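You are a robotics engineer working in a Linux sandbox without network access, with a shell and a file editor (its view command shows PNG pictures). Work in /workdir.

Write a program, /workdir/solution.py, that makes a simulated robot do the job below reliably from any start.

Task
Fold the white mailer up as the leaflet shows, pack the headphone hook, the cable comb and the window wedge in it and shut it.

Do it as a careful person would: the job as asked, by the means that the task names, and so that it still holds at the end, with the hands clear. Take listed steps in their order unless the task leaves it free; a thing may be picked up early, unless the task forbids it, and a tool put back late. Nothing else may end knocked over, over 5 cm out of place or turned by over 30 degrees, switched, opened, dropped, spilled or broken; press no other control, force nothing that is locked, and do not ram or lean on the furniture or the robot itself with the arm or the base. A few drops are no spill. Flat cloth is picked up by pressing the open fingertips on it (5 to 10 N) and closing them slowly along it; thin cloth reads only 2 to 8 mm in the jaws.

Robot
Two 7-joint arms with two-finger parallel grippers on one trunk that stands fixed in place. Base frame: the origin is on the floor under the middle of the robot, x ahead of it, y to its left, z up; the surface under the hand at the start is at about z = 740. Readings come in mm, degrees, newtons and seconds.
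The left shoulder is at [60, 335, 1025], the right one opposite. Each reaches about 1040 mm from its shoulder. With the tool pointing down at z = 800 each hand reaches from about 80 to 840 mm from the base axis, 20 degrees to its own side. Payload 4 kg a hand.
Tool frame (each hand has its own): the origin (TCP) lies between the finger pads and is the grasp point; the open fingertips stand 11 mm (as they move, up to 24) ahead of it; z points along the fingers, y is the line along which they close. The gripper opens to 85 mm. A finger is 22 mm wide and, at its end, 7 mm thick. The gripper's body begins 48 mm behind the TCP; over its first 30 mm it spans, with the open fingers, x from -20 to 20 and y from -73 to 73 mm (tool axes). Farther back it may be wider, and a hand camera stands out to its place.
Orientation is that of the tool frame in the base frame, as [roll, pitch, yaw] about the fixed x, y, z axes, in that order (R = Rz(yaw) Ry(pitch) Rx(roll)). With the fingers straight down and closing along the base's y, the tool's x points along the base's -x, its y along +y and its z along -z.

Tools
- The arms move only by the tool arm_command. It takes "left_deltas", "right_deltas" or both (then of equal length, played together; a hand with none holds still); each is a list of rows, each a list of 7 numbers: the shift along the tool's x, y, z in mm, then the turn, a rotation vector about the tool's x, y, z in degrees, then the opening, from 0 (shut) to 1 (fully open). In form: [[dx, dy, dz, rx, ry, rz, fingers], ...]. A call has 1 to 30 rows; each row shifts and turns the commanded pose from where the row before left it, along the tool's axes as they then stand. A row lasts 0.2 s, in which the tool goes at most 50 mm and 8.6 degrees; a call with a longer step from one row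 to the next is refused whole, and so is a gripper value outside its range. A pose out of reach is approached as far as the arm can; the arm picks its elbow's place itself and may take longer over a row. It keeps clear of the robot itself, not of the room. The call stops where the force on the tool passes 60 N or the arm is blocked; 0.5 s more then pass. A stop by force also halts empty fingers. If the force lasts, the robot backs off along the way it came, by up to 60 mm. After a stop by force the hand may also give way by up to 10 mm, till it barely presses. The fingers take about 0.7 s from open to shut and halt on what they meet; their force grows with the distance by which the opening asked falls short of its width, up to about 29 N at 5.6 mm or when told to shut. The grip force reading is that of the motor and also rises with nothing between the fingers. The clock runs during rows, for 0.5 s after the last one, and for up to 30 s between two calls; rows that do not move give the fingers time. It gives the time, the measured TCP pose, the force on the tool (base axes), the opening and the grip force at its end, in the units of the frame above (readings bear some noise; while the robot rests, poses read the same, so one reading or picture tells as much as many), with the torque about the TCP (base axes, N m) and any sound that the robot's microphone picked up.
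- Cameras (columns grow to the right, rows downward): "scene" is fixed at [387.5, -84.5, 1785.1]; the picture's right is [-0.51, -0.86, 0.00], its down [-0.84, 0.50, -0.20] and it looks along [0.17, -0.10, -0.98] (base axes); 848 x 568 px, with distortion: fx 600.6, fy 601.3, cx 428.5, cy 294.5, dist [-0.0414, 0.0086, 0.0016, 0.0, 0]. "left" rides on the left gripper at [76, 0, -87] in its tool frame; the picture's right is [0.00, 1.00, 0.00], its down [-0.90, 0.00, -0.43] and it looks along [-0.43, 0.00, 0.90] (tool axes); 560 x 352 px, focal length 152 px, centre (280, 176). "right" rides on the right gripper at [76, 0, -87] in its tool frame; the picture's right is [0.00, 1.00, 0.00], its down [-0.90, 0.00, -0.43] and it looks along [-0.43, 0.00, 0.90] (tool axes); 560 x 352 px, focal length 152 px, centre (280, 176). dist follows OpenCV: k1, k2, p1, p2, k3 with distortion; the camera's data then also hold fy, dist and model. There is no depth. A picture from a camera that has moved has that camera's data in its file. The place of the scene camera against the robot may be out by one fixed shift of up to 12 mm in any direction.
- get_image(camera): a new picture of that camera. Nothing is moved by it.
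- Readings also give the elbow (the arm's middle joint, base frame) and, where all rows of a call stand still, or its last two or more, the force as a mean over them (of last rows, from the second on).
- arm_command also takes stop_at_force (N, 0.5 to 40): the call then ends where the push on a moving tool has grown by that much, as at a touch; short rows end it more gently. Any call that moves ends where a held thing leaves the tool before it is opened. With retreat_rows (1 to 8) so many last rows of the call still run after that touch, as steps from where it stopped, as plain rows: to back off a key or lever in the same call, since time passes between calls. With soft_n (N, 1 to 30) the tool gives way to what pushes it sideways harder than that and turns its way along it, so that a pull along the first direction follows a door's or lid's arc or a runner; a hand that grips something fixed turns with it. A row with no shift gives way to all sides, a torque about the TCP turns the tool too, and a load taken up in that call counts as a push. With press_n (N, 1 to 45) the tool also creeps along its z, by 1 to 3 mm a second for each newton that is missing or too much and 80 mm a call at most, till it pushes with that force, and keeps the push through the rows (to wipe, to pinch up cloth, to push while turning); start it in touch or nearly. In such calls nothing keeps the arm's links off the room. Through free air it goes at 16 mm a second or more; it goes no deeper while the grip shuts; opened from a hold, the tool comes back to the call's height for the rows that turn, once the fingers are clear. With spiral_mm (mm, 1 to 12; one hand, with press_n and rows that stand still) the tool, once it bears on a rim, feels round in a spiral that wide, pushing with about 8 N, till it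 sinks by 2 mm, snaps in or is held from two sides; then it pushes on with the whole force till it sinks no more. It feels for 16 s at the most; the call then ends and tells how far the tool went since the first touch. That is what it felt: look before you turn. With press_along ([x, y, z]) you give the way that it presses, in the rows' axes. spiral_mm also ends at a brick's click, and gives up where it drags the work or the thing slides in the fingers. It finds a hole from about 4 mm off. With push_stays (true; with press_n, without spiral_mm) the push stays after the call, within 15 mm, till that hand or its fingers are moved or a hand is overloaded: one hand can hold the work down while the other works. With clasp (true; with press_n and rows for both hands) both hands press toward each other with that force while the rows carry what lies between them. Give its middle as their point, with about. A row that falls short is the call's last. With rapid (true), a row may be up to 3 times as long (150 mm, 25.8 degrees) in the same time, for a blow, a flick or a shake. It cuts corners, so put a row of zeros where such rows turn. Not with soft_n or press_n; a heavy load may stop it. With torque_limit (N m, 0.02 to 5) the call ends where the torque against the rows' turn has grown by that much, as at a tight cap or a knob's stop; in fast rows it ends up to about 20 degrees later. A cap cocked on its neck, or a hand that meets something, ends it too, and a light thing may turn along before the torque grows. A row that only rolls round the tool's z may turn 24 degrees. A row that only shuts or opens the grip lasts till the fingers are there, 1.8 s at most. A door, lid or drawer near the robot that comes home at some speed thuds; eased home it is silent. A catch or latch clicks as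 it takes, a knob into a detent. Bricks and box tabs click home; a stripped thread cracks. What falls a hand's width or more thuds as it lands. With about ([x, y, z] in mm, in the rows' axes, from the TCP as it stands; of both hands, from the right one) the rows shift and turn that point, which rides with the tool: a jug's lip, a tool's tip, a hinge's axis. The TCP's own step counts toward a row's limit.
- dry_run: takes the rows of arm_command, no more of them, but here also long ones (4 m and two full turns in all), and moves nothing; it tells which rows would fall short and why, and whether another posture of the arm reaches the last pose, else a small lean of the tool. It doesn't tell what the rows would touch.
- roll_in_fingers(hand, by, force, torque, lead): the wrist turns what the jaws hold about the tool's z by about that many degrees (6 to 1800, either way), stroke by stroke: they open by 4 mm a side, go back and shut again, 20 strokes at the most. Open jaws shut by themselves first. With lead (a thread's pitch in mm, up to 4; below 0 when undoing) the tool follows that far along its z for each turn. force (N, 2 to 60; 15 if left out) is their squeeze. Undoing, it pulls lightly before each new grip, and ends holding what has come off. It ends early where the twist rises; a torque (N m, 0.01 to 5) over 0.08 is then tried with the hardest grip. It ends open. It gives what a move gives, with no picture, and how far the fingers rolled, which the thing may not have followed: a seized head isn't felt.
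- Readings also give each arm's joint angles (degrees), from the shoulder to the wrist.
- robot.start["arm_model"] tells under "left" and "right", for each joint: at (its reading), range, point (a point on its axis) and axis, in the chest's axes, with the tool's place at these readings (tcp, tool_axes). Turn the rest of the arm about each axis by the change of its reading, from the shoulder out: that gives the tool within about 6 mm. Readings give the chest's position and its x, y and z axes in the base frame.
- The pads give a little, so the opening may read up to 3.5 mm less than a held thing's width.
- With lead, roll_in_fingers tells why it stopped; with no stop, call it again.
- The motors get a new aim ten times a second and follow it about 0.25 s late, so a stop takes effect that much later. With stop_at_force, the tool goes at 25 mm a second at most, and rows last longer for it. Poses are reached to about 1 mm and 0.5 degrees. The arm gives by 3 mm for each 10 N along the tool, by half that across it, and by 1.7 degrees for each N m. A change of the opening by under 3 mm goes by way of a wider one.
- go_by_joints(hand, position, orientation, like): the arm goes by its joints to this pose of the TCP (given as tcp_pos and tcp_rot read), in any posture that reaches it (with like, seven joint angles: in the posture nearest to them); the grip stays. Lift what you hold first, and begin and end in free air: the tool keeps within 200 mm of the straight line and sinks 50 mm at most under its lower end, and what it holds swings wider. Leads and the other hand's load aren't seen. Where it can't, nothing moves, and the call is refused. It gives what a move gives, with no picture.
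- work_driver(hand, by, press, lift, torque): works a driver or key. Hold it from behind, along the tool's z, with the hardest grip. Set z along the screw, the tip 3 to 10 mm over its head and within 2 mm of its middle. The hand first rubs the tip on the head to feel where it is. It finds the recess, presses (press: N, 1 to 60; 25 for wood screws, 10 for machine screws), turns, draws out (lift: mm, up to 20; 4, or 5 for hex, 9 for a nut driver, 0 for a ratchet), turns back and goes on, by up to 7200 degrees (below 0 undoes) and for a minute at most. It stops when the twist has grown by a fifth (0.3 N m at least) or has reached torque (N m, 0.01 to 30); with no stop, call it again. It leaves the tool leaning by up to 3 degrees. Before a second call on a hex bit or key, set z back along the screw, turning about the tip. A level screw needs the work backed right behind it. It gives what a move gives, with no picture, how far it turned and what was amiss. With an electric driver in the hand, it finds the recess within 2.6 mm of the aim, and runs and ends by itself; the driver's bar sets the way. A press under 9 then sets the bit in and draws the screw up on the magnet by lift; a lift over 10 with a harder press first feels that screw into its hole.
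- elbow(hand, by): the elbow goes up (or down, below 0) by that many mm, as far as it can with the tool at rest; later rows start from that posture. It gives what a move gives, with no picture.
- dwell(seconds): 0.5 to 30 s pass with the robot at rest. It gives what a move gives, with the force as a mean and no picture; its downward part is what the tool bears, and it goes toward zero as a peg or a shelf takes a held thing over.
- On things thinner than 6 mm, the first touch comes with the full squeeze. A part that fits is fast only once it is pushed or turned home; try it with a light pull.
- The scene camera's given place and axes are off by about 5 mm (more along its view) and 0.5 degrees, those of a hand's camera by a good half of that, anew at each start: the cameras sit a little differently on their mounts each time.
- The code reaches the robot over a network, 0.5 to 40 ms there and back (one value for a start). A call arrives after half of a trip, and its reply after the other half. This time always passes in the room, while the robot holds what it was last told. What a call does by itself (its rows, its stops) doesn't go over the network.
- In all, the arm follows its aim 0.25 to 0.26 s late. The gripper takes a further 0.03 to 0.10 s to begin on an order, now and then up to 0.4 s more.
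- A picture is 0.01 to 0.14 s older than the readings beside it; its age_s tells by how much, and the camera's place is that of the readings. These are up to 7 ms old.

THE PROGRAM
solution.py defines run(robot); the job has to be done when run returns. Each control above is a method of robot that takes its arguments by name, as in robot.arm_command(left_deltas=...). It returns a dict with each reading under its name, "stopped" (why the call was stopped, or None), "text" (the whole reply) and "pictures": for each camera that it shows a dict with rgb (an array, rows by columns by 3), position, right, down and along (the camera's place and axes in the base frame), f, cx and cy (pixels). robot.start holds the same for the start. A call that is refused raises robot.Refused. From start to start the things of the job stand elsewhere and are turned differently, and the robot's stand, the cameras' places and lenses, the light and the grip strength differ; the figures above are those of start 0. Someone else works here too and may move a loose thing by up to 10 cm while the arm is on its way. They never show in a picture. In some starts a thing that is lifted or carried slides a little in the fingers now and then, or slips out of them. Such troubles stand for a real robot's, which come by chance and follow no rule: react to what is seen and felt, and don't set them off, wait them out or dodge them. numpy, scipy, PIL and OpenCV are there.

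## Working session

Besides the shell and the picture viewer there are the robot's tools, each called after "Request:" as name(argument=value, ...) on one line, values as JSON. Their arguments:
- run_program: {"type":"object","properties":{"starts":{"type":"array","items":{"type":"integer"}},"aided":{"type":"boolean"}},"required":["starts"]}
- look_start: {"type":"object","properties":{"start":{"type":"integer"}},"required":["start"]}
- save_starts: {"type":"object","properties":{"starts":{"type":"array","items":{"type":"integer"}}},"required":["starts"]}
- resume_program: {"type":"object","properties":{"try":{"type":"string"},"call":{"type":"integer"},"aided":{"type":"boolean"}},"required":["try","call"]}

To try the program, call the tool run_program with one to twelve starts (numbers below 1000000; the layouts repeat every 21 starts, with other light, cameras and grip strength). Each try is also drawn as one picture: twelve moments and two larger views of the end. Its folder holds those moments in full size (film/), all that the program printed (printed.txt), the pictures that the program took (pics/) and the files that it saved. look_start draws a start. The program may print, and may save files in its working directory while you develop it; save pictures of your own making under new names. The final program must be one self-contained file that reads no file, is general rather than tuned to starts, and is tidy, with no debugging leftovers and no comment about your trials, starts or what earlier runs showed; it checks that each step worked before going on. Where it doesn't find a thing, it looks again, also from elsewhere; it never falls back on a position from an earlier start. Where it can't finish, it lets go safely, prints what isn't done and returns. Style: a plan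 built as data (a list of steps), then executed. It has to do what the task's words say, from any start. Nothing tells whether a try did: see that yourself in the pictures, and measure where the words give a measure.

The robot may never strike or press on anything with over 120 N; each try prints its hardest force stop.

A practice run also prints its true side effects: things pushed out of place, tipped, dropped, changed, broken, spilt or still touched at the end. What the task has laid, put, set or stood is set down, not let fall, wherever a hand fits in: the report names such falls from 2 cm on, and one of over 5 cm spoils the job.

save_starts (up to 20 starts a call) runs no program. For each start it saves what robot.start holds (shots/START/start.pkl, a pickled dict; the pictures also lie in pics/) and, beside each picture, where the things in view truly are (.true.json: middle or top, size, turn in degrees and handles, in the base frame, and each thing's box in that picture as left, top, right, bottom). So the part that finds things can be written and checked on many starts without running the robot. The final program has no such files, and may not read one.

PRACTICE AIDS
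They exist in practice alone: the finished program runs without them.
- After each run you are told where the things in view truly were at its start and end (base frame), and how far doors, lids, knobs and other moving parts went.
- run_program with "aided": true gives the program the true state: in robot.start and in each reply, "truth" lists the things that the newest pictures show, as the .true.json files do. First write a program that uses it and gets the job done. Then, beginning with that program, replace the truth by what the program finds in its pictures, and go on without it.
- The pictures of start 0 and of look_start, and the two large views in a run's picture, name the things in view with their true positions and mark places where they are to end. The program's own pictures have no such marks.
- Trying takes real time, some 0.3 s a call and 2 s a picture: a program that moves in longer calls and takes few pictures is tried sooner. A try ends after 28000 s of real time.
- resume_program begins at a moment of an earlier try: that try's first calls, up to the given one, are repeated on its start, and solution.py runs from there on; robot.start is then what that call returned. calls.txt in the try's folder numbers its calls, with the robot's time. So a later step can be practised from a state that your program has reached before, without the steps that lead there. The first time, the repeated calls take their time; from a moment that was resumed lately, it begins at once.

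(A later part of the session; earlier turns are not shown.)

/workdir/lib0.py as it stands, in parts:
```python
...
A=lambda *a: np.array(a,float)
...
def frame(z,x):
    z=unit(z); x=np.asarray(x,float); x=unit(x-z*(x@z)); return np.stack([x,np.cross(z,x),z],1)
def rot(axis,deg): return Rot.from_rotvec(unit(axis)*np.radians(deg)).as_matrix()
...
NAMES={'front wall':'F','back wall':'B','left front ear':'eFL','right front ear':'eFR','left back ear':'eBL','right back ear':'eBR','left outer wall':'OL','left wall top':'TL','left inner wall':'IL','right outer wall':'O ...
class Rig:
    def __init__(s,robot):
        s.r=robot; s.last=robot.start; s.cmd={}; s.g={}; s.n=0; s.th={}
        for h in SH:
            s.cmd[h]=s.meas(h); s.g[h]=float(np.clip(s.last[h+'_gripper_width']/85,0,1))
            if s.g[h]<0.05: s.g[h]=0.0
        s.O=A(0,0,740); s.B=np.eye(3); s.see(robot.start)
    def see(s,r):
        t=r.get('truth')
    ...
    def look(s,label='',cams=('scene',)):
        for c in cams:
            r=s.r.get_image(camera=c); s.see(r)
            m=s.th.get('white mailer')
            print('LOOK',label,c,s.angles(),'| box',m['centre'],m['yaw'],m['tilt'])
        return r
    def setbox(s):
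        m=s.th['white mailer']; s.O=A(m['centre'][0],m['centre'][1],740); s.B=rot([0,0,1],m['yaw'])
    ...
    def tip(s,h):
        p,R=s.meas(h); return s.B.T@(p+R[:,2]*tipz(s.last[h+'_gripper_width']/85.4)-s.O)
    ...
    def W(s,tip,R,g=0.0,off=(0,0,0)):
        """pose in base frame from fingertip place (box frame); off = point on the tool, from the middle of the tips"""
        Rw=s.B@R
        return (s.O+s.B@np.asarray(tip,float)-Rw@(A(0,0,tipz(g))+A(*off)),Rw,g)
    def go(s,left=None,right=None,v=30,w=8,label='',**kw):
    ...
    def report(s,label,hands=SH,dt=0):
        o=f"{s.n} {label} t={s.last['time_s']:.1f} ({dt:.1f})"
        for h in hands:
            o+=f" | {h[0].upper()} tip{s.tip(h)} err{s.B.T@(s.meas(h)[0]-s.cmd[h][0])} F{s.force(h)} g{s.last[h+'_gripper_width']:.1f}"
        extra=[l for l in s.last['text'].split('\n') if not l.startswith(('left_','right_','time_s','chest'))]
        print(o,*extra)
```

Request:
run_program(starts=[9], aided=true)

```text
start 9: the program ran to its end; ended at 24 s after 26 calls; force stops 0; side effects: od mailer is still touched; picture: runs/003_start9/film.png
truly, at the start (base frame, mm): white mailer middle [506.0, 53.0, 741.0], turned -90.0 degrees; headphone hook middle [598.0, -248.0, 748.0], turned 156.0 degrees; white mailer inside top [510.0, 53.0, 743.0], turned -90.0 degrees; cable comb middle [725.0, 258.0, 748.0], turned -5.0 degrees; window wedge middle [635.0, -130.0, 748.0], turned 28.0 degrees; white mailer left front ear middle [419.0, 168.0, 741.0], turned to -0.0 degrees (shut 90.0, open 0.0); white mailer right inner wall middle [507.0, -141.0, 741.0], turned to 0.0 degrees (shut 90.0, open 0.0); white mailer left outer wall middle [505.0, 178.0, 741.0], turned to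 -0.0 degrees (shut 90.0, open 0.0); white mailer front wall middle [418.0, 53.0, 741.0], turned to 0.0 degrees (shut 90.0, open 0.0); white mailer left wall top middle [505.0, 213.0, 741.0], turned to 0.0 degrees (shut 90.0, open 0.0); white mailer right wall top middle [507.0, -107.0, 741.0], turned to 0.0 degrees (shut 90.0, open 0.0); white mailer left inner wall middle [505.0, 247.0, 741.0], turned to 0.0 degrees (shut 90.0, open 0.0); white mailer right outer wall middle [507.0, -72.0, 741.0], turned to -0.0 degrees (shut 90.0, open 0.0); white mailer left back ear middle [592.0, 169.0, 741.0], turned to 0.0 degrees (shut 90.0, open 0.0); white mailer right front ear middle [420.0, -62.0, 741.0], turned to -0.0 degrees (shut 90.0, open 0.0); white mailer back wall middle [594.0, 54.0, 741.0], turned to -0.0 degrees (shut 90.0, open 0.0)
truly, at the end (base frame, mm): white mailer middle [507.0, 53.0, 741.0], turned -90.0 degrees; headphone hook middle [598.0, -248.0, 748.0], turned 156.0 degrees; white mailer inside top [511.0, 53.0, 743.0], turned -90.0 degrees; cable comb middle [725.0, 258.0, 748.0], turned -5.0 degrees; window wedge middle [635.0, -130.0, 748.0], turned 28.0 degrees; white mailer right inner wall middle [508.0, -141.0, 742.0], turned to -0.0 degrees (shut 90.0, open 0.0); white mailer right wall top middle [508.0, -107.0, 742.0], turned to -0.0 degrees (shut 90.0, open 0.0); white mailer front wall middle [419.0, 52.0, 742.0], turned to 0.0 degrees (shut 90.0, open 0.0); white mailer back wall middle [595.0, 53.0, 741.0], turned to 0.0 degrees (shut 90.0, open 0.0); white mailer right outer wall middle [507.0, -72.0, 741.0], turned to 0.0 degrees (shut 90.0, open 0.0); white mailer left outer wall middle [506.0, 178.0, 741.0], turned to 0.0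 degrees (shut 90.0, open 0.0); white mailer right front ear middle [421.0, -63.0, 742.0], turned to 0.0 degrees (shut 90.0, open 0.0); white mailer right back ear middle [594.0, -62.0, 742.0], turned to 0.0 degrees (shut 90.0, open 0.0); white mailer left front ear middle [419.0, 167.0, 742.0], turned to -0.0 degrees (shut 90.0, open 0.0); white mailer left back ear middle [593.0, 168.0, 742.0], turned to 0.0 degrees (shut 90.0, open 0.0); white mailer left wall top middle [506.0, 213.0, 741.0], turned to -0.0 degrees (shut 90.0, open 0.0)
truly, parts that move: white mailer left front ear turns from 90 (shut) to 0 (open) degrees: -0 at the start, -0 to -0 on the way, -0 at the end; white mailer right inner wall turns from 90 (shut) to 0 (open) degrees: 0 at the start, 0 to 0 on the way, -0 at the end; white mailer left outer wall turns from 90 (shut) to 0 (open) degrees: -0 at the start, -0 to -0 on the way, 0 at the end; white mailer front wall turns from 90 (shut) to 0 (open) degrees: 0 at the start, 0 to 0 on the way, 0 at the end; white mailer left wall top turns from 90 (shut) to 0 (open) degrees: 0 at the start, 0 to 0 on the way, -0 at the end; white mailer right wall top turns from 90 (shut) to 0 (open) degrees: 0 at the start, 0 to 0 on the way, -0 at the end; white mailer left inner wall turns from 90 (shut) to 0 (open) degrees: 0 at the start, 0 to 0 on the way, 0 at the end; white mailer right outer wall turns from 90 (shut) to 0 (open) degrees: -0 at the start, -0 to -0 on the way, 0 at the end
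bout the tool's z of: [360.0, -70.0]
9 in t=14.1 (1.1) | R tip[234.3  -1.7   1.7] err[ 0.3 -1.7  1. ] F[ 0.6 -1.1  0.6] g0.0 right joints allow a turn about the tool's z of: [360.0, -70.0]
10 in t=14.8 (1.1) | R tip[233.2  -0.8   2. ] err[ 0.2 -0.8  1.3] F[ 0.5 -0.9 -0.2] g0.0 right joints allow a turn about the tool's z of: [360.0, -70.0]
11 in t=15.5 (1.1) | R tip[232.4  -1.3   0.7] err[ 0.4 -1.3 -0. ] F[-0.5  0.6  0.8] g0.0 right joints allow a turn about the tool's z of: [360.0, -70.0]
12 in t=16.2 (0.9) | R tip[231.1  -1.1   1.8] err[ 0.1 -1.1  1.1] F[ 0.6  0.1 -0.7] g0.0 right joints allow a turn about the tool's z of: [360.0, -70.0]
13 in t=16.9 (1.1) | R tip[230.1  -1.5   1.1] err[ 0.1 -1.5  0.4] F[-0.1  0.1 -0.3] g0.0 right joints allow a turn about the tool's z of: [360.0, -70.0]
14 in t=17.6 (1.3) | R tip[229.8  -1.3   1. ] err[ 0.7 -1.3  0.3] F[ 1.2 -0.1  2.8] g0.0 right joints allow a turn about the tool's z of: [360.0, -70.0]
LOOK pushed scene F=0 B=-0 eFL=-0 eFR=0 eBL=0 eBR=0 OL=0 TL=-0 OR=0 TR=-0 IR=-0 | box [507.0, 53.0, 741.0] -90.0 0
LOOK pushed right F=0 B=-0 eFL=-0 eFR=0 eBL=0 eBR=0 OL=0 TL=-0 OR=0 TR=-0 IR=-0 | box [507.0, 53.0, 741.0] -90.0 0
15 arc t=18.6 (2.1) | R tip[229.   -1.1   4. ] err[-0.4 -1.1  0.2] F[-0.7 -1.  -0.2] g0.0 right joints allow a turn about the tool's z of: [360.0, -70.0]
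LOOK 3 scene F=0 B=-0 eFL=-0 eFR=0 eBL=0 eBR=0 OL=0 TL=-0 OR=0 TR=-0 IR=-0 | box [507.0, 53.0, 741.0] -90.0 0
16 arc t=19.6 (1.5) | R tip[229.3  -1.2   6.9] err[ 0.1 -1.2  0.1] F[-0.4  0.8 -0.3] g0.0 right joints allow a turn about the tool's z of: [360.0, -70.0]
LOOK 6 scene F=0 B=0 eFL=-0 eFR=0 eBL=0 eBR=0 OL=0 TL=-0 OR=0 TR=-0 IR=-0 | box [507.0, 53.0, 741.0] -90.0 0
17 arc t=20.7 (1.6) | R tip[228.4  -0.9  10.7] err[-0.2 -0.9 -0.2] F[0.2 0.9 0.6] g0.0 right joints allow a turn about the tool's z of: [360.0, -70.0]
LOOK 10 scene F=0 B=0 eFL=-0 eFR=0 eBL=0 eBR=0 OL=0 TL=-0 OR=0 TR=-0 IR=-0 | box [507.0, 53.0, 741.0] -90.0 0
18 arc t=22.4 (2.8) | R tip[226.1  -1.9  20.4] err[ 0.1 -1.9 -0.3] F[-0.6 -0.1 -0.2] g0.0 right joints allow a turn about the tool's z of: [360.0, -70.0]
LOOK 20 scene F=0 B=0 eFL=-0 eFR=0 eBL=0 eBR=0 OL=0 TL=-0 OR=0 TR=-0 IR=-0 | box [507.0, 53.0, 741.0] -90.0 0
19 arc t=24.2 (2.6) | R tip[223.2  -0.8  29.5] err[ 1.5 -0.8 -0.5] F[ 0.3 -0.4  0. ] g0.0 right joints allow a turn about the tool's z of: [360.0, -70.0]
LOOK 30 scene F=0 B=0 eFL=-0 eFR=0 eBL=0 eBR=0 OL=0 TL=-0 OR=0 TR=-0 IR=-0 | box [507.0, 53.0, 741.0] -90.0 0
```

```bash
cd /workdir; ls runs/003_start9 runs/003_start9/*/; head -50 runs/003_start9/printed.txt | cut -c1-600; cat runs/003_start9/calls.txt | head -8 | cut -c1-200
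```

```text
runs/003_start9:
calls.txt
film
film.png
pics
printed.txt
solution.py

runs/003_start9/film/:
00_0s.png
01_7s.png
02_13s.png
03_18s.png
04_18s.png
05_19s.png
06_19s.png
07_20s.png
08_21s.png
09_22s.png
10_24s.png
11_24s.png

runs/003_start9/pics/:
000_left.json
000_left.png
000_right.json
000_right.png
000_scene.json
000_scene.png
018_scene.json
018_scene.png
019_right.json
019_right.png
021_scene.json
021_scene.png
023_scene.json
023_scene.png
025_scene.json
025_scene.png
027_scene.json
027_scene.png
029_scene.json
029_scene.png
dict_keys(['stopped', 'text', 'time_s', 'left_tcp_pos', 'left_tcp_rot', 'left_contact_force', 'left_torque', 'left_gripper_width', 'left_grasp_force', 'left_joint angles', 'left_elbow', 'right_tcp_pos', 'right_tcp_rot', 'right_contact_force', 'right_torque', 'right_gripper_width', 'right_grasp_force', 'right_joint angles', 'right_elbow', 'chest position', 'chest axes', 'truth', 'pictures', 'arm_model'])
F=0 B=-0 eFL=-0 eFR=-0 eBL=0 OL=-0 TL=0 IL=0 OR=-0 TR=0 IR=0
1 approach t=2.3 (2.0) | L tip[-19.3   2.   97.9] err[ 0.8  1.9 -2.1] F[-0.8 -0.4  0.1] g0.0 | R tip[241.3  -0.3  99.8] err[ 1.2 -0.4 -0.2] F[-0.2 -0.1  0.7] g0.0 left joints allow a turn about the tool's z of: [70.0, -360.0] right joints allow a turn about the tool's z of: [360.0, -70.0]
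time_s: 2.3
left_tcp_pos: [507.9, 84.3, 858.9]
left_tcp_rot: [-150.2, 0.0, -179.7]
left_contact_force: [-0.4, 0.8, 0.1]
left_torque: [-0.01, 0.03, 0.0]
left_gripper_width: 0.0
left_grasp_force: 18.8
left_joint angles: [-18.5, 47.2, -48.8, 101.3, 9.0, 34.0, 156.2]
left_elbow: [347.0, 436.7, 1314.8]
right_tcp_pos: [505.6, -188.2, 864.0]
right_tcp_rot: [-179.8, 0.2, -180.0]
right_contact_force: [-0.1, 0.2, 0.7]
right_torque: [-0.02, -0.02, -0.01]
right_gripper_width: 0.0
right_grasp_force: 19.1
right_joint angles: [-17.4, 49.0, -61.4, 96.4, 47.6, 64.4, 121.9]
right_elbow: [358.0, -433.1, 1307.2]
left joints allow a turn about the tool's z of: [70.0, -360.0]
right joints allow a turn about the tool's z of: [360.0, -70.0]
chest position: [-0.1, -0.1, 1025.0]
chest axes: [[1.0, 0.0, 0.0], [0.0, 1.0, 0.0], [0.0, 0.0, 1.0]] dict_keys(['stopped', 'text', 'time_s', 'left_tcp_pos', 'left_tcp_rot', 'left_contact_force', 'left_torque', 'left_gripper_width', 'left_grasp_force', 'left_joint angles', 'left_elbow', 'right_tcp_pos', 'right_tcp_rot', 'right_contact_force', 'right_torque', 'right_gripper_width', 'right_grasp_force', 'right_joint angles', 'right_elbow', "left joints allow a turn about the tool's z of", "right joints allow a turn about the tool's z of", 'chest position', 'chest axes', 'truth', 'pictures']) dict_keys([])
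2 down t=3.6 (1.2) | L tip[20.3 -0.5 12.7] err[ 0.4 -0.5 -2.3] F[-0.5  0.  -1.1] g0.0 | R tip[239.8  -1.1  12.4] err[-0.2 -1.1  0.4] F[-0.1 -1.   0.1] g0.0 left joints allow a turn about the tool's z of: [70.0, -360.0] right joints allow a turn about the tool's z of: [360.0, -70.0]
3 touch table t=7.2 (2.5) | R tip[238.4   1.   -0.3] err[-1.6  1.   5.7] F[-0.1 -0.2  0.3] g0.0 right joints allow a turn about the tool's z of: [360.0, -70.0] stopped in row 15 (right hand): the force on the tool changed by as much as was asked; the commanded pose now lies on the row's line, as far along as the tool got
time_s: 7.2
left_tcp_pos: [505.6, 44.8, 774.6]
left_tcp_rot: [-150.2, 0.0, -179.7]
left_contact_force: [-0.1, 0.2, 0.0]
left_torque: [0.0, 0.0, -0.02]
left_gripper_width: 0.0
left_grasp_force: 19.4
left_joint angles: [-9.4, 55.6, -41.8, 102.2, 12.5, 22.2, 153.8]
left_elbow: [399.5, 393.8, 1264.3]
right_tcp_pos: [507.0, -185.4, 763.9]
right_tcp_rot: [-179.9, 0.0, -179.9]
right_contact_force: [-0.2, 0.1, 0.3]
right_torque: [0.02, -0.02, -0.03]
right_gripper_width: 0.0
right_grasp_force: 19.7
right_joint angles: [-13.6, 58.0, -54.0, 100.1, 57.7, 54.4, 114.9]
right_elbow: [400.8, -423.4, 1252.1]
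right joints allow a turn about the tool's z of: [360.0, -70.0]
chest position: [-0.1, -0.1, 1025.0]
chest axes: [[1.0, 0.0, 0.0], [0.0, 1.0, 0.0], [0.0, 0.0, 1.0]]
stopped in row 15 (right hand): the force on the tool changed by as much as was asked; the commanded pose now lies on the row's line, as far along as the tool got
4 still t=7.9 (1.8) | R tip[238.8   0.   -0.4] err[ 0.4 -1.  -0.1] F[ 0.5 -0.5 -0.2] g0.0 right joints allow a turn about the tool's z of: [360.0, -70.0]
5 touch floor t=11.2 (4.9) | L tip[20.3 -0.1  4.6] err[ 0.4 -0.1  7.6] F[-0.7 -0.5  2.1] g0.0 left joints allow a turn about the tool's z of: [70.0, -360.0] stopped in row 14 (left hand): the force on the tool changed by as much as was asked; the commanded pose now lies on the row's line, as far along as the tool got
6 still t=11.9 (1.1) | L tip[20.3 -0.1  4.6] err[0. 0. 0.] F[-1.3 -0.2  1.4] g0.0 left joints allow a turn about the tool's z of: [70.0, -360.0]
1 2.3 s arm_command
2 3.6 s arm_command
3 7.2 s arm_command
4 7.9 s arm_command
5 11.2 s arm_command
6 11.9 s arm_command
7 12.6 s arm_command
8 13.3 s arm_command
```

View /workdir/runs/003_start9/film.png

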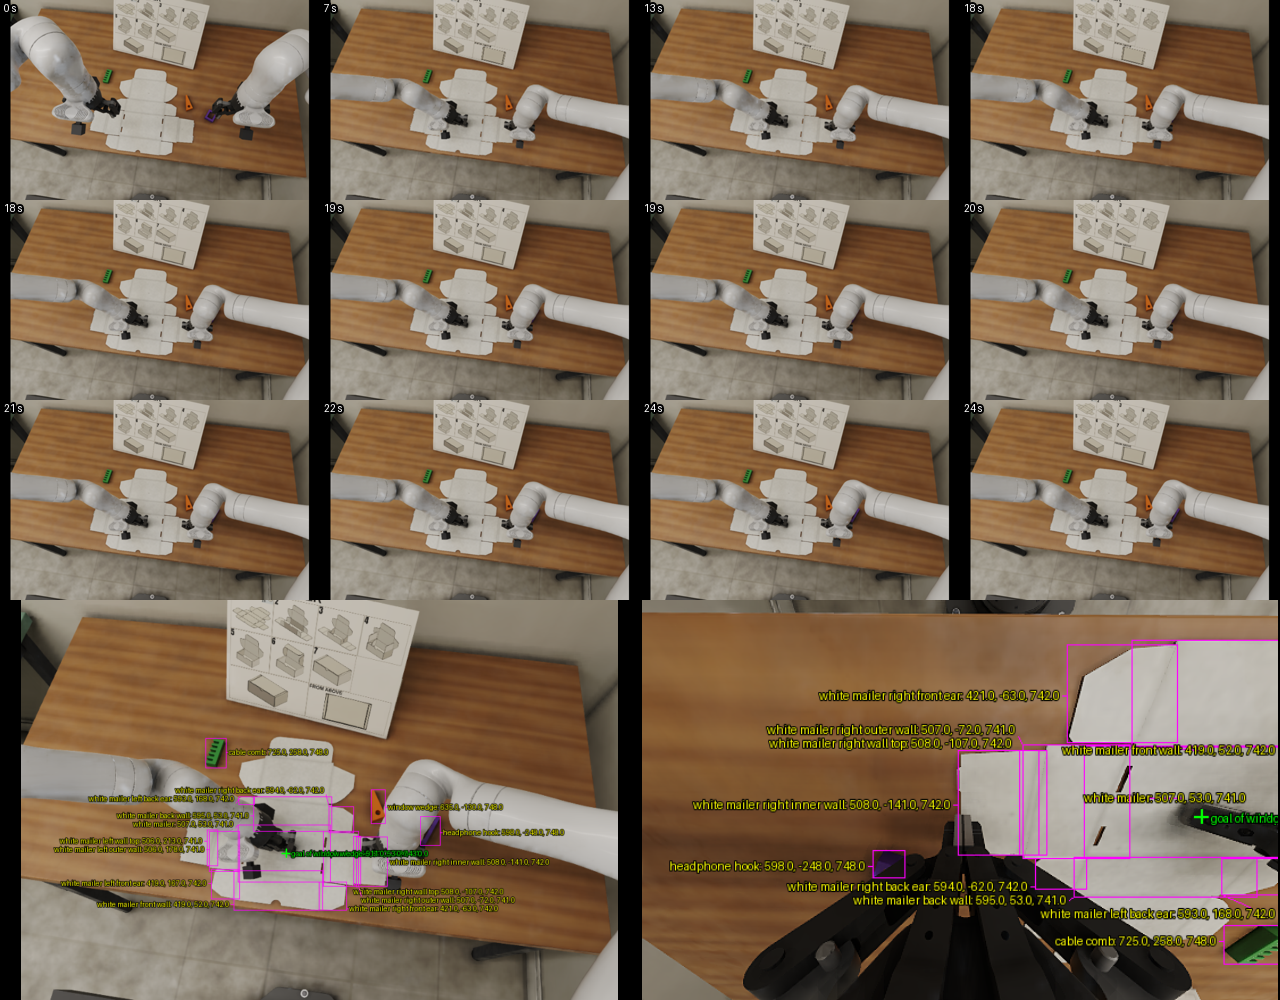

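```bash
cd /workdir; python3 -c "
from PIL import Image
im=Image.open('runs/003_start9/pics/019_right.png'); print(im.size)
im.crop((180,120,380,300)).resize((1200,1080),Image.BICUBIC).save('tmp/a.png')
print(Image.open('runs/003_start9/film/05_19s.png').size)"
```

```text
(560, 352)
(640, 400)
```

View /workdir/tmp/a.png

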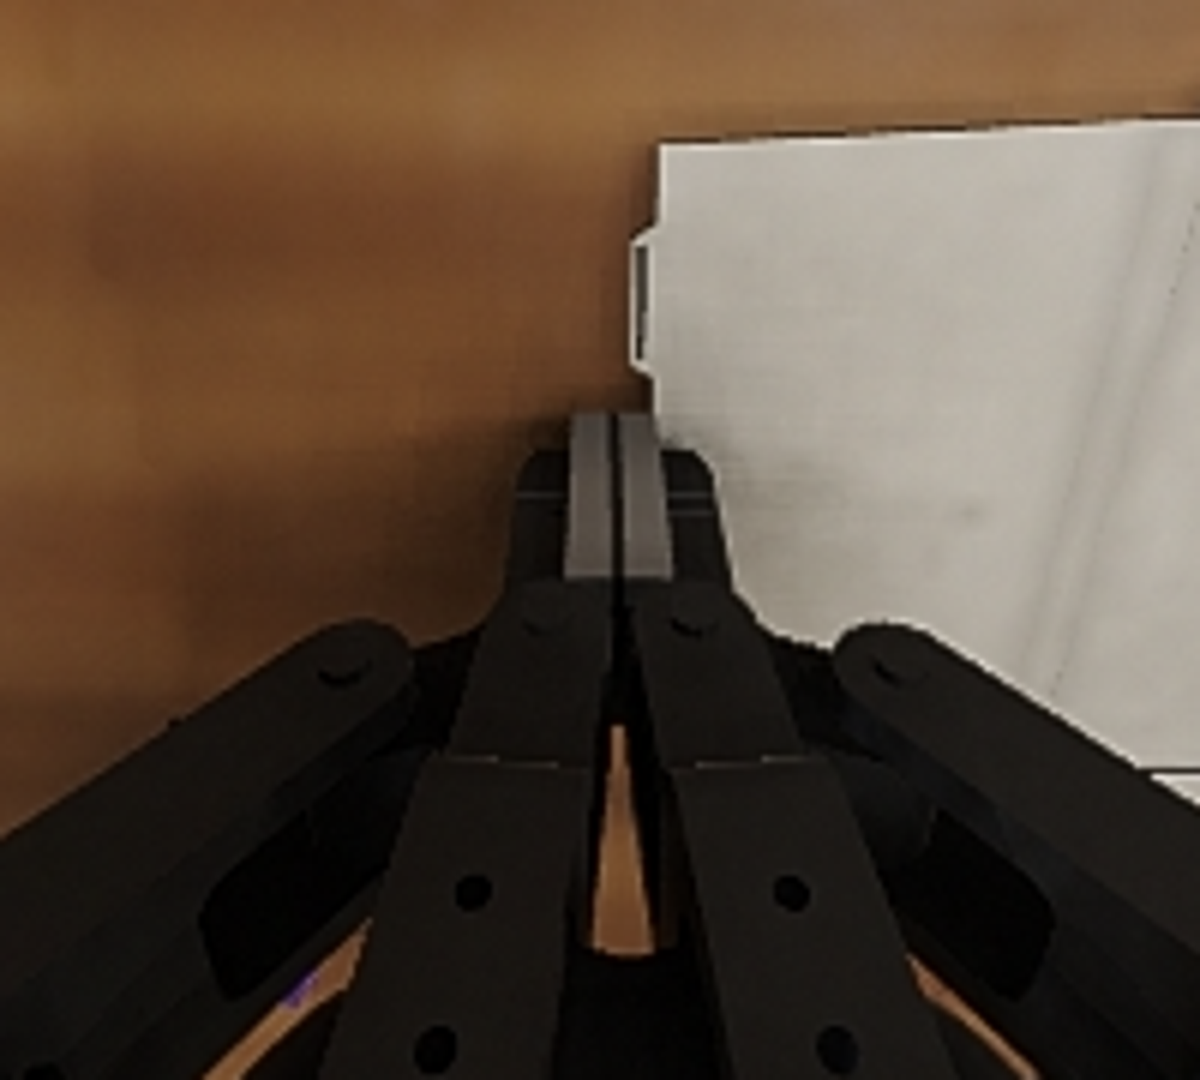

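```bash
cd /workdir; sed -i "s/('left_','right_','time_s','chest')/('left_','right_','time_s','chest','left joints','right joints')/" lib0.py
cat > e2.py <<'E'
def run(robot):
    s=Rig(robot); s.setbox()
    D=frame([0,0,-1],[0,-1,0])
    RL=frame([0.5,0,-0.87],[0,-1,0])
    s.go(left=s.W([-20,0,100],RL),right=s.W([240,0,100],D),label='approach')
    s.go(left=s.W([20,0,10],RL),right=s.W([200,0,8],D),label='down')
    s.go(right=s.W([200,0,-6],D),v=1,stop_at_force=3,label='touch card')
    s.go(right=[s.W([200,0,8],D),s.W([240,0,6],D)])
    s.go(right=s.W([240,0,-6],D),v=1,stop_at_force=3,label='touch table')
    s.go(left=s.W([20,0,-3],RL),v=1,stop_at_force=8,label='touch floor')
    s.go(left=[(*s.cmd['left'],0)]*6,press_n=20,push_stays=True,press_along=list(RL.T@A(0,0,-1)),label='press')
    z=s.tip('right')[2]
    for x in [236,233,231,230,229,228,227]:
        s.go(right=[s.W([x,0,z],D)]*3,label='in')
    s.look('pushed',('right',))
    for a in [2,4,6,10,20,30,45]:
        r=227-163-7
        s.go(right=[s.W([163+7+r*np.cos(np.radians(a)),0,z+r*np.sin(np.radians(a))],D)]*3,v=2,label='arc')
        s.look(str(a),('right',))
    s.report('end')
E
cat lib0.py e2.py > solution.py
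```

```text
(no output)
```

Request:
run_program(starts=[9], aided=true)

```text
start 9: the program ran to its end; ended at 32 s after 29 calls; force stops 0; side effects: od mailer is still touched; picture: runs/004_start9/film.png
truly, at the start (base frame, mm): white mailer middle [506.0, 53.0, 741.0], turned -90.0 degrees; headphone hook middle [598.0, -248.0, 748.0], turned 156.0 degrees; white mailer inside top [510.0, 53.0, 743.0], turned -90.0 degrees; cable comb middle [725.0, 258.0, 748.0], turned -5.0 degrees; window wedge middle [635.0, -130.0, 748.0], turned 28.0 degrees; white mailer left front ear middle [419.0, 168.0, 741.0], turned to -0.0 degrees (shut 90.0, open 0.0); white mailer right inner wall middle [507.0, -141.0, 741.0], turned to 0.0 degrees (shut 90.0, open 0.0); white mailer left outer wall middle [505.0, 178.0, 741.0], turned to -0.0 degrees (shut 90.0, open 0.0); white mailer front wall middle [418.0, 53.0, 741.0], turned to 0.0 degrees (shut 90.0, open 0.0); white mailer left wall top middle [505.0, 213.0, 741.0], turned to 0.0 degrees (shut 90.0, open 0.0); white mailer right wall top middle [507.0, -107.0, 741.0], turned to 0.0 degrees (shut 90.0, open 0.0); white mailer left inner wall middle [505.0, 247.0, 741.0], turned to 0.0 degrees (shut 90.0, open 0.0); white mailer right outer wall middle [507.0, -72.0, 741.0], turned to -0.0 degrees (shut 90.0, open 0.0); white mailer left back ear middle [592.0, 169.0, 741.0], turned to 0.0 degrees (shut 90.0, open 0.0); white mailer right front ear middle [420.0, -62.0, 741.0], turned to -0.0 degrees (shut 90.0, open 0.0); white mailer back wall middle [594.0, 54.0, 741.0], turned to -0.0 degrees (shut 90.0, open 0.0)
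truly, at the end (base frame, mm): white mailer middle [506.0, 53.0, 741.0], turned -90.0 degrees; headphone hook middle [598.0, -248.0, 748.0], turned 156.0 degrees; white mailer inside top [510.0, 53.0, 743.0], turned -90.0 degrees; cable comb middle [725.0, 258.0, 748.0], turned -5.0 degrees; window wedge middle [635.0, -130.0, 748.0], turned 28.0 degrees; white mailer right inner wall middle [508.0, -141.0, 742.0], turned to -0.0 degrees (shut 90.0, open 0.0); white mailer right wall top middle [507.0, -107.0, 742.0], turned to -0.0 degrees (shut 90.0, open 0.0); white mailer front wall middle [419.0, 52.0, 741.0], turned to 0.0 degrees (shut 90.0, open 0.0); white mailer back wall middle [595.0, 53.0, 741.0], turned to 0.0 degrees (shut 90.0, open 0.0); white mailer right outer wall middle [507.0, -72.0, 741.0], turned to 0.0 degrees (shut 90.0, open 0.0); white mailer left outer wall middle [506.0, 178.0, 741.0], turned to 0.0 degrees (shut 90.0, open 0.0); white mailer right back ear middle [594.0, -62.0, 741.0], turned to 0.0 degrees (shut 90.0, open 0.0); white mailer right front ear middle [420.0, -63.0, 742.0], turned to 0.0 degrees (shut 90.0, open 0.0); white mailer left back ear middle [592.0, 168.0, 742.0], turned to 0.0 degrees (shut 90.0, open 0.0); white mailer left front ear middle [419.0, 167.0, 742.0], turned to 0.0 degrees (shut 90.0, open 0.0); white mailer left wall top middle [506.0, 213.0, 742.0], turned to -0.0 degrees (shut 90.0, open 0.0)
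truly, parts that move: white mailer left front ear turns from 90 (shut) to 0 (open) degrees: -0 at the start, -0 to -0 on the way, 0 at the end; white mailer right inner wall turns from 90 (shut) to 0 (open) degrees: 0 at the start, 0 to 0 on the way, -0 at the end; white mailer left outer wall turns from 90 (shut) to 0 (open) degrees: -0 at the start, -0 to -0 on the way, 0 at the end; white mailer front wall turns from 90 (shut) to 0 (open) degrees: 0 at the start, 0 to 0 on the way, 0 at the end; white mailer left wall top turns from 90 (shut) to 0 (open) degrees: 0 at the start, 0 to 0 on the way, -0 at the end; white mailer right wall top turns from 90 (shut) to 0 (open) degrees: 0 at the start, 0 to 0 on the way, -0 at the end; white mailer left inner wall turns from 90 (shut) to 0 (open) degrees: 0 at the start, 0 to 0 on the way, 0 at the end; white mailer right outer wall turns from 90 (shut) to 0 (open) degrees: -0 at the start, -0 to -0 on the way, 0 at the end
t hand): the force on the tool changed by as much as was asked; the commanded pose now lies on the row's line, as far along as the tool got
7 press t=13.4 (3.8) | L tip[20.6  0.4  3.3] err[-0.2  0.2 -1.5] F[-3.9 -4.7 21.3] g0.0
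8 in t=14.5 (2.4) | R tip[235.7  -0.7   0.2] err[-0.2 -0.6  0.3] F[-0.2  0.3 -0.4] g0.0
9 in t=15.6 (2.2) | R tip[232.8  -0.7   0.5] err[-0.1 -0.6  0.6] F[ 0.   0.5 -0.9] g0.0
10 in t=16.7 (2.1) | R tip[231.5  -1.    0.8] err[ 0.6 -0.9  0.9] F[-1.   0.3 -0.1] g0.0
11 in t=17.8 (3.2) | R tip[230.6  -0.5   0.9] err[ 0.7 -0.4  1. ] F[ 1.3 -0.1  0.3] g0.0
12 in t=18.9 (2.7) | R tip[229.4  -0.4   1.4] err[ 0.5 -0.3  1.5] F[ 0.8 -0.9  2.9] g0.0
13 in t=20.1 (2.2) | R tip[229.1  -0.3   2. ] err[ 1.2 -0.3  2.1] F[ 1.9 -0.3  3.4] g0.0
14 in t=21.2 (2.1) | R tip[228.1  -0.    2. ] err[ 1.1 -0.   2.1] F[ 2.1 -0.3  4.1] g0.0
LOOK pushed right F=0 B=0 eFL=0 eFR=0 eBL=0 eBR=0 OL=0 TL=-0 OR=0 TR=-0 IR=-0 | box [506.0, 53.0, 741.0] -90.0 0
15 arc t=22.3 (2.3) | R tip[227.3  -0.3   2.5] err[ 0.3 -0.3  0.6] F[1.1 0.9 1.8] g0.0
LOOK 2 right F=0 B=0 eFL=0 eFR=0 eBL=0 eBR=0 OL=0 TL=-0 OR=0 TR=-0 IR=-0 | box [506.0, 53.0, 741.0] -90.0 0
16 arc t=23.5 (1.8) | R tip[226.9   0.3   3.6] err[ 0.   0.3 -0.3] F[0.3 0.4 0.4] g0.0
LOOK 4 right F=0 B=0 eFL=0 eFR=0 eBL=0 eBR=0 OL=0 TL=-0 OR=0 TR=-0 IR=-0 | box [506.0, 53.0, 741.0] -90.0 0
17 arc t=24.6 (2.4) | R tip[227.   -0.4   5.7] err[ 0.3 -0.4 -0.2] F[ 0.3 -0.1  0.5] g0.0
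LOOK 6 right F=0 B=0 eFL=0 eFR=0 eBL=0 eBR=0 OL=0 TL=-0 OR=0 TR=-0 IR=-0 | box [506.0, 53.0, 741.0] -90.0 0
18 arc t=25.9 (2.9) | R tip[226.6  -0.1   9.6] err[ 0.5 -0.1 -0.2] F[-1.1 -0.1 -0.1] g0.0
LOOK 10 right F=0 B=0 eFL=0 eFR=0 eBL=0 eBR=0 OL=0 TL=-0 OR=0 TR=-0 IR=-0 | box [506.0, 53.0, 741.0] -90.0 0
19 arc t=27.9 (3.0) | R tip[224.   -1.6  19.4] err[ 0.4 -1.6  0. ] F[ 0.6 -0.2 -0.3] g0.0
LOOK 20 right F=0 B=0 eFL=0 eFR=0 eBL=0 eBR=0 OL=0 TL=-0 OR=0 TR=-0 IR=-0 | box [506.0, 53.0, 741.0] -90.0 0
20 arc t=29.8 (3.6) | R tip[219.5  -0.9  29.4] err[ 0.1 -0.9  1. ] F[ 0.   0.5 -0.4] g0.0
LOOK 30 right F=0 B=0 eFL=0 eFR=0 eBL=0 eBR=0 OL=0 TL=-0 OR=0 TR=-0 IR=-0 | box [506.0, 53.0, 741.0] -90.0 0
21 arc t=32.4 (4.7) | R tip[211.4  -1.1  40.8] err[ 1.1 -1.1  0.6] F[ 0.1 -0.1 -0.6] g0.0
LOOK 45 right F=0 B=0 eFL=0 eFR=0 eBL=0 eBR=0 OL=0 TL=-0 OR=0 TR=-0 IR=-0 | box [506.0, 53.0, 741.0] -90.0 0
21 end t=32.4 (0.0) | L tip[20.9  0.7  3.3] err[0.3 0.3 0. ] F[-3.3 -3.9 19.8] g0.0 | R tip[211.4  -1.1  40.8] err[ 1.1 -1.1  0.6] F[ 0.1 -0.1 -0.6] g0.0
```

```bash
cd /workdir; cut -c1-260 $(ls -d runs/* | tail -1)/printed.txt | head -24
```

```text
1 approach t=2.1 (1.8) | L tip[-18.7   1.2  97.9] err[ 1.3  1.3 -2.1] F[-0.6 -0.6 -0.1] g0.0 | R tip[241.7  -0.5  99.4] err[ 1.6 -0.4 -0.6] F[-0.4 -0.1  0.4] g0.0
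2 down t=3.5 (1.4) | L tip[20.6 -0.3  7.9] err[ 0.6 -0.2 -2.1] F[ 0.6  0.5 -0.1] g0.0 | R tip[200.   -0.4   9. ] err[-0.1 -0.3  1. ] F[-0.4 -0.4  0.2] g0.0
3 touch card t=5.4 (2.0) | R tip[199.6   0.2   2.6] err[-0.5  0.2  8.6] F[-0.3 -0.7  0.2] g0.0 stopped in row 7 (right hand): the force on the tool changed by as much as was asked; the commanded pose now lies on the row's line, as far along as the tool got
4  t=6.5 (2.2) | R tip[240.    0.9   5.7] err[ 0.2  1.  -0.3] F[ 1.3 -0.1 -0.2] g0.0
5 touch table t=8.9 (1.9) | R tip[239.7  -0.4  -0.3] err[-0.2 -0.3  5.7] F[-0.4 -0.3 -0.1] g0.0 stopped in row 9 (right hand): the force on the tool changed by as much as was asked; the commanded pose now lies on the row's line, as far along as the tool got
6 touch floor t=11.6 (4.1) | L tip[20.7  0.1  4.7] err[0.7 0.2 7.7] F[-2.  -0.6  3.4] g0.0 stopped in row 11 (left hand): the force on the tool changed by as much as was asked; the commanded pose now lies on the row's line, as far along as the tool got
7 press t=13.4 (3.8) | L tip[20.6  0.4  3.3] err[-0.2  0.2 -1.5] F[-3.9 -4.7 21.3] g0.0
8 in t=14.5 (2.4) | R tip[235.7  -0.7   0.2] err[-0.2 -0.6  0.3] F[-0.2  0.3 -0.4] g0.0
9 in t=15.6 (2.2) | R tip[232.8  -0.7   0.5] err[-0.1 -0.6  0.6] F[ 0.   0.5 -0.9] g0.0
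10 in t=16.7 (2.1) | R tip[231.5  -1.    0.8] err[ 0.6 -0.9  0.9] F[-1.   0.3 -0.1] g0.0
11 in t=17.8 (3.2) | R tip[230.6  -0.5   0.9] err[ 0.7 -0.4  1. ] F[ 1.3 -0.1  0.3] g0.0
12 in t=18.9 (2.7) | R tip[229.4  -0.4   1.4] err[ 0.5 -0.3  1.5] F[ 0.8 -0.9  2.9] g0.0
13 in t=20.1 (2.2) | R tip[229.1  -0.3   2. ] err[ 1.2 -0.3  2.1] F[ 1.9 -0.3  3.4] g0.0
14 in t=21.2 (2.1) | R tip[228.1  -0.    2. ] err[ 1.1 -0.   2.1] F[ 2.1 -0.3  4.1] g0.0
LOOK pushed right F=0 B=0 eFL=0 eFR=0 eBL=0 eBR=0 OL=0 TL=-0 OR=0 TR=-0 IR=-0 | box [506.0, 53.0, 741.0] -90.0 0
15 arc t=22.3 (2.3) | R tip[227.3  -0.3   2.5] err[ 0.3 -0.3  0.6] F[1.1 0.9 1.8] g0.0
LOOK 2 right F=0 B=0 eFL=0 eFR=0 eBL=0 eBR=0 OL=0 TL=-0 OR=0 TR=-0 IR=-0 | box [506.0, 53.0, 741.0] -90.0 0
16 arc t=23.5 (1.8) | R tip[226.9   0.3   3.6] err[ 0.   0.3 -0.3] F[0.3 0.4 0.4] g0.0
LOOK 4 right F=0 B=0 eFL=0 eFR=0 eBL=0 eBR=0 OL=0 TL=-0 OR=0 TR=-0 IR=-0 | box [506.0, 53.0, 741.0] -90.0 0
17 arc t=24.6 (2.4) | R tip[227.   -0.4   5.7] err[ 0.3 -0.4 -0.2] F[ 0.3 -0.1  0.5] g0.0
LOOK 6 right F=0 B=0 eFL=0 eFR=0 eBL=0 eBR=0 OL=0 TL=-0 OR=0 TR=-0 IR=-0 | box [506.0, 53.0, 741.0] -90.0 0
18 arc t=25.9 (2.9) | R tip[226.6  -0.1   9.6] err[ 0.5 -0.1 -0.2] F[-1.1 -0.1 -0.1] g0.0
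LOOK 10 right F=0 B=0 eFL=0 eFR=0 eBL=0 eBR=0 OL=0 TL=-0 OR=0 TR=-0 IR=-0 | box [506.0, 53.0, 741.0] -90.0 0
19 arc t=27.9 (3.0) | R tip[224.   -1.6  19.4] err[ 0.4 -1.6  0. ] F[ 0.6 -0.2 -0.3] g0.0
```

```bash
cd /workdir; python3 - <<'E'
s=open('lib0.py').read()
s=s.replace("print(o,*extra)","print(o,*[e[:60] for e in extra])").replace("; print","; print")
s=s.replace("class Rig:","_print=print\nLOG=[]\ndef print(*a): LOG.append(' '.join(map(str,a))); open('log.txt','a').write(LOG[-1]+'\\n')\nclass Rig:")
open('lib0.py','w').write(s)
E
cat > e3.py <<'E'
def run(robot):
    s=Rig(robot); s.setbox()
    D=frame([0,0,-1],[0,-1,0])
    s.go(right=s.W([290,-50,60],D),label='approach')
    for ax,angs in (([0,1,0],[0,10,20,30,45,60]),([1,0,0],[-10,-20,-30,-45])):
        for a in angs:
            R=rot(ax,a)@D
            h=11*abs(np.sin(np.radians(a)))
            s.go(right=[s.W([290,-50,20],R),s.W([290,-50,h+3],R)])
            s.go(right=s.W([290,-50,-3],R),v=0.7,stop_at_force=3,label=f'touch {ax} {a}')
            s.go(right=[(s.cmd['right'][0]-A(0,0,1),s.cmd['right'][1],0)]*3,label='   +1')
E
cat lib0.py e3.py > solution.py
```

```text
(no output)
```

Request:
run_program(starts=[9], aided=true)

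```text
start 9: the program ran to its end; ended at 50 s after 31 calls; force stops 0; side effects: none; picture: runs/005_start9/film.png
truly, at the start (base frame, mm): white mailer middle [506.0, 53.0, 741.0], turned -90.0 degrees; headphone hook middle [598.0, -248.0, 748.0], turned 156.0 degrees; white mailer inside top [510.0, 53.0, 743.0], turned -90.0 degrees; cable comb middle [725.0, 258.0, 748.0], turned -5.0 degrees; window wedge middle [635.0, -130.0, 748.0], turned 28.0 degrees; white mailer left front ear middle [419.0, 168.0, 741.0], turned to -0.0 degrees (shut 90.0, open 0.0); white mailer right inner wall middle [507.0, -141.0, 741.0], turned to 0.0 degrees (shut 90.0, open 0.0); white mailer left outer wall middle [505.0, 178.0, 741.0], turned to -0.0 degrees (shut 90.0, open 0.0); white mailer front wall middle [418.0, 53.0, 741.0], turned to 0.0 degrees (shut 90.0, open 0.0); white mailer left wall top middle [505.0, 213.0, 741.0], turned to 0.0 degrees (shut 90.0, open 0.0); white mailer right wall top middle [507.0, -107.0, 741.0], turned to 0.0 degrees (shut 90.0, open 0.0); white mailer left inner wall middle [505.0, 247.0, 741.0], turned to 0.0 degrees (shut 90.0, open 0.0); white mailer right outer wall middle [507.0, -72.0, 741.0], turned to -0.0 degrees (shut 90.0, open 0.0); white mailer left back ear middle [592.0, 169.0, 741.0], turned to 0.0 degrees (shut 90.0, open 0.0); white mailer right front ear middle [420.0, -62.0, 741.0], turned to -0.0 degrees (shut 90.0, open 0.0); white mailer back wall middle [594.0, 54.0, 741.0], turned to -0.0 degrees (shut 90.0, open 0.0)
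truly, at the end (base frame, mm): white mailer middle [506.0, 53.0, 741.0], turned -90.0 degrees; headphone hook middle [598.0, -248.0, 748.0], turned 156.0 degrees; white mailer inside top [510.0, 53.0, 743.0], turned -90.0 degrees; cable comb middle [725.0, 258.0, 748.0], turned -5.0 degrees; window wedge middle [635.0, -130.0, 748.0], turned 28.0 degrees; white mailer right inner wall middle [507.0, -141.0, 741.0], turned to 0.0 degrees (shut 90.0, open 0.0); white mailer right wall top middle [507.0, -107.0, 741.0], turned to 0.0 degrees (shut 90.0, open 0.0); white mailer right outer wall middle [507.0, -72.0, 741.0], turned to -0.0 degrees (shut 90.0, open 0.0); white mailer right front ear middle [420.0, -62.0, 741.0], turned to -0.0 degrees (shut 90.0, open 0.0); white mailer right back ear middle [593.0, -61.0, 741.0], turned to 0.0 degrees (shut 90.0, open 0.0); white mailer right lid wing middle [682.0, -51.0, 741.0], turned to 0.0 degrees (shut 90.0, open 0.0); white mailer front wall middle [418.0, 53.0, 741.0], turned to 0.0 degrees (shut 90.0, open 0.0); white mailer back wall middle [594.0, 54.0, 741.0], turned to -0.0 degrees (shut 90.0, open 0.0); white mailer left front ear middle [419.0, 168.0, 741.0], turned to -0.0 degrees (shut 90.0, open 0.0); white mailer left outer wall middle [505.0, 178.0, 741.0], turned to -0.0 degrees (shut 90.0, open 0.0); white mailer left wall top middle [505.0, 213.0, 741.0], turned to 0.0 degrees (shut 90.0, open 0.0)
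truly, parts that move: white mailer left front ear turns from 90 (shut) to 0 (open) degrees: -0 at the start, -0 to -0 on the way, -0 at the end; white mailer right inner wall turns from 90 (shut) to 0 (open) degrees: 0 at the start, 0 to 0 on the way, 0 at the end; white mailer left outer wall turns from 90 (shut) to 0 (open) degrees: -0 at the start, -0 to -0 on the way, -0 at the end; white mailer front wall turns from 90 (shut) to 0 (open) degrees: 0 at the start, 0 to 0 on the way, 0 at the end; white mailer left wall top turns from 90 (shut) to 0 (open) degrees: 0 at the start, 0 to 0 on the way, 0 at the end; white mailer right wall top turns from 90 (shut) to 0 (open) degrees: 0 at the start, 0 to 0 on the way, 0 at the end; white mailer left inner wall turns from 90 (shut) to 0 (open) degrees: 0 at the start, 0 to 0 on the way, 0 at the end; white mailer right outer wall turns from 90 (shut) to 0 (open) degrees: -0 at the start, -0 to -0 on the way, -0 at the end
```

```bash
cd /workdir; d=$(ls -d runs/* | tail -1); ls $d; grep -E "touch|\+1" $d/log.txt | cut -c1-130
```

```text
calls.txt
film
film.png
log.txt
pics
printed.txt
solution.py
3 touch [0, 1, 0] 0 t=5.4 (2.7) | R tip[290.  -51.3  -0.3] err[-0.  -1.3  2.7] F[ 0.7 -0.6 -0.3] g0.1 stopped in row 8 (right hand
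4    +1 t=6.5 (2.7) | R tip[289.9 -50.9  -0.3] err[-0.1  0.4  1. ] F[ 0.6 -1.3  3.4] g0.1
6 touch [0, 1, 0] 10 t=10.2 (2.9) | R tip[289.8 -47.9   0.6] err[-0.1  2.   3.6] F[0.3 0.2 0.7] g0.1 stopped in row 10 (right hand
7    +1 t=11.3 (1.5) | R tip[289.8 -48.4   0.6] err[-0.  -0.5  1. ] F[0.1 1.8 1.8] g0.1
9 touch [0, 1, 0] 20 t=15.1 (3.0) | R tip[289.8 -50.5   1. ] err[-0.3 -0.6  4. ] F[ 0.2 -0.3 -0.5] g0.1 stopped in row 11 (right h
10    +1 t=16.2 (1.5) | R tip[289.8 -50.5   1. ] err[0. 0. 1.] F[-0.7 -0.7  2.6] g0.1
12 touch [0, 1, 0] 30 t=20.2 (4.5) | R tip[289.3 -50.5   2. ] err[-0.7 -0.4  5. ] F[-0.7 -0.4  0.8] g0.1 stopped in row 12 (right 
13    +1 t=21.3 (1.4) | R tip[289.1 -50.3   2. ] err[-0.3  0.2  1. ] F[1.6 0.6 2.9] g0.1
15 touch [0, 1, 0] 45 t=26.0 (5.4) | R tip[290.1 -50.2   3.2] err[ 0.2 -0.3  6.2] F[0.  0.4 0.8] g0.1 stopped in row 15 (right han
16    +1 t=27.1 (1.5) | R tip[290.2 -50.2   3.1] err[ 0.1 -0.   0.9] F[0.1 0.1 2.3] g0.1
18 touch [0, 1, 0] 60 t=30.1 (3.4) | R tip[290.6 -49.6  10. ] err[ 0.5  0.3 13.1] F[ 0.3 -0.   0.7] g0.1 stopped in row 7 (right h
19    +1 t=31.2 (1.4) | R tip[290.3 -49.8   9.5] err[-0.3 -0.1  0.6] F[ 1.3 -1.2  2.3] g0.1
21 touch [1, 0, 0] -10 t=35.6 (3.3) | R tip[289.5 -49.3   1.5] err[-0.3  0.7  4.6] F[-0.2  0.3  0.2] g0.1 stopped in row 7 (right 
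22    +1 t=36.7 (1.5) | R tip[289.6 -49.2   1.4] err[0.  0.1 0.9] F[-0.3  0.5  2.7] g0.1
24 touch [1, 0, 0] -20 t=39.9 (2.3) | R tip[290.1 -50.4   3.3] err[ 0.1 -0.5  6.3] F[0.3 0.3 0.9] g0.1 stopped in row 8 (right han
25    +1 t=41.0 (2.4) | R tip[288.9 -50.5   3.4] err[-1.2 -0.1  1.1] F[-1.8 -1.1  2.7] g0.1
27 touch [1, 0, 0] -30 t=44.4 (3.1) | R tip[290.4 -50.8   5.3] err[ 0.4 -0.7  8.2] F[0.  0.5 0.8] g0.1 stopped in row 9 (right han
28    +1 t=45.5 (1.6) | R tip[290.2 -50.1   5.3] err[-0.2  0.7  1. ] F[-0.6 -0.8  3. ] g0.1
30 touch [1, 0, 0] -45 t=48.6 (2.4) | R tip[289.4 -50.4   7.3] err[-0.6 -0.3 10.3] F[ 0.8 -0.2  0.5] g0.1 stopped in row 7 (right 
31    +1 t=49.8 (1.5) | R tip[289.9 -49.3   7.6] err[0.5 1.1 1.3] F[-0.6  0.   2.9] g0.1
```

```bash
cd /workdir
cat > last.sh <<'E'
#!/bin/bash
d=$(ls -d /workdir/runs/* | tail -1); echo $d; cut -c1-${1:-200} $d/log.txt
E
chmod +x last.sh
cat > e4.py <<'E'
def run(robot):
    s=Rig(robot); s.setbox()
    RL=frame([0.5,0,-0.87],[0,-1,0])
    D=frame([0,0,-1],[1,0,0])
    s.go(left=s.W([-20,0,100],RL),right=s.W([245,0,100],D),label='approach')
    s.go(left=s.W([20,0,10],RL),right=s.W([245,0,5],D),label='down')
    s.go(right=s.W([245,0,-6],D),v=1,stop_at_force=3,label='touch table')
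    s.go(left=[(*s.cmd['left'],0)]*8,press_n=20,push_stays=True,press_along=list(RL.T@A(0,0,-1)),label='press')
    z=s.tip('right')[2]
    for x in [238,236,235,234,233,232]:
        s.go(right=[s.W([x,0,z],D)]*3,label='in')
    s.look('pushed',('right',))
    for a in [2,4,6,10,20,30,45,60]:
        r=232-163-11
        s.go(right=[s.W([163+11+r*np.cos(np.radians(a)),0,z+r*np.sin(np.radians(a))],D)]*3,v=2,label='arc')
        s.look(str(a),('right',))
    s.go(right=s.W([260,0,60],D),v=10)
    s.look('released',('right',))
    s.r.dwell(seconds=5)
    s.look('released',('right',))
E
cat lib0.py e4.py > solution.py
```

```text
(no output)
```

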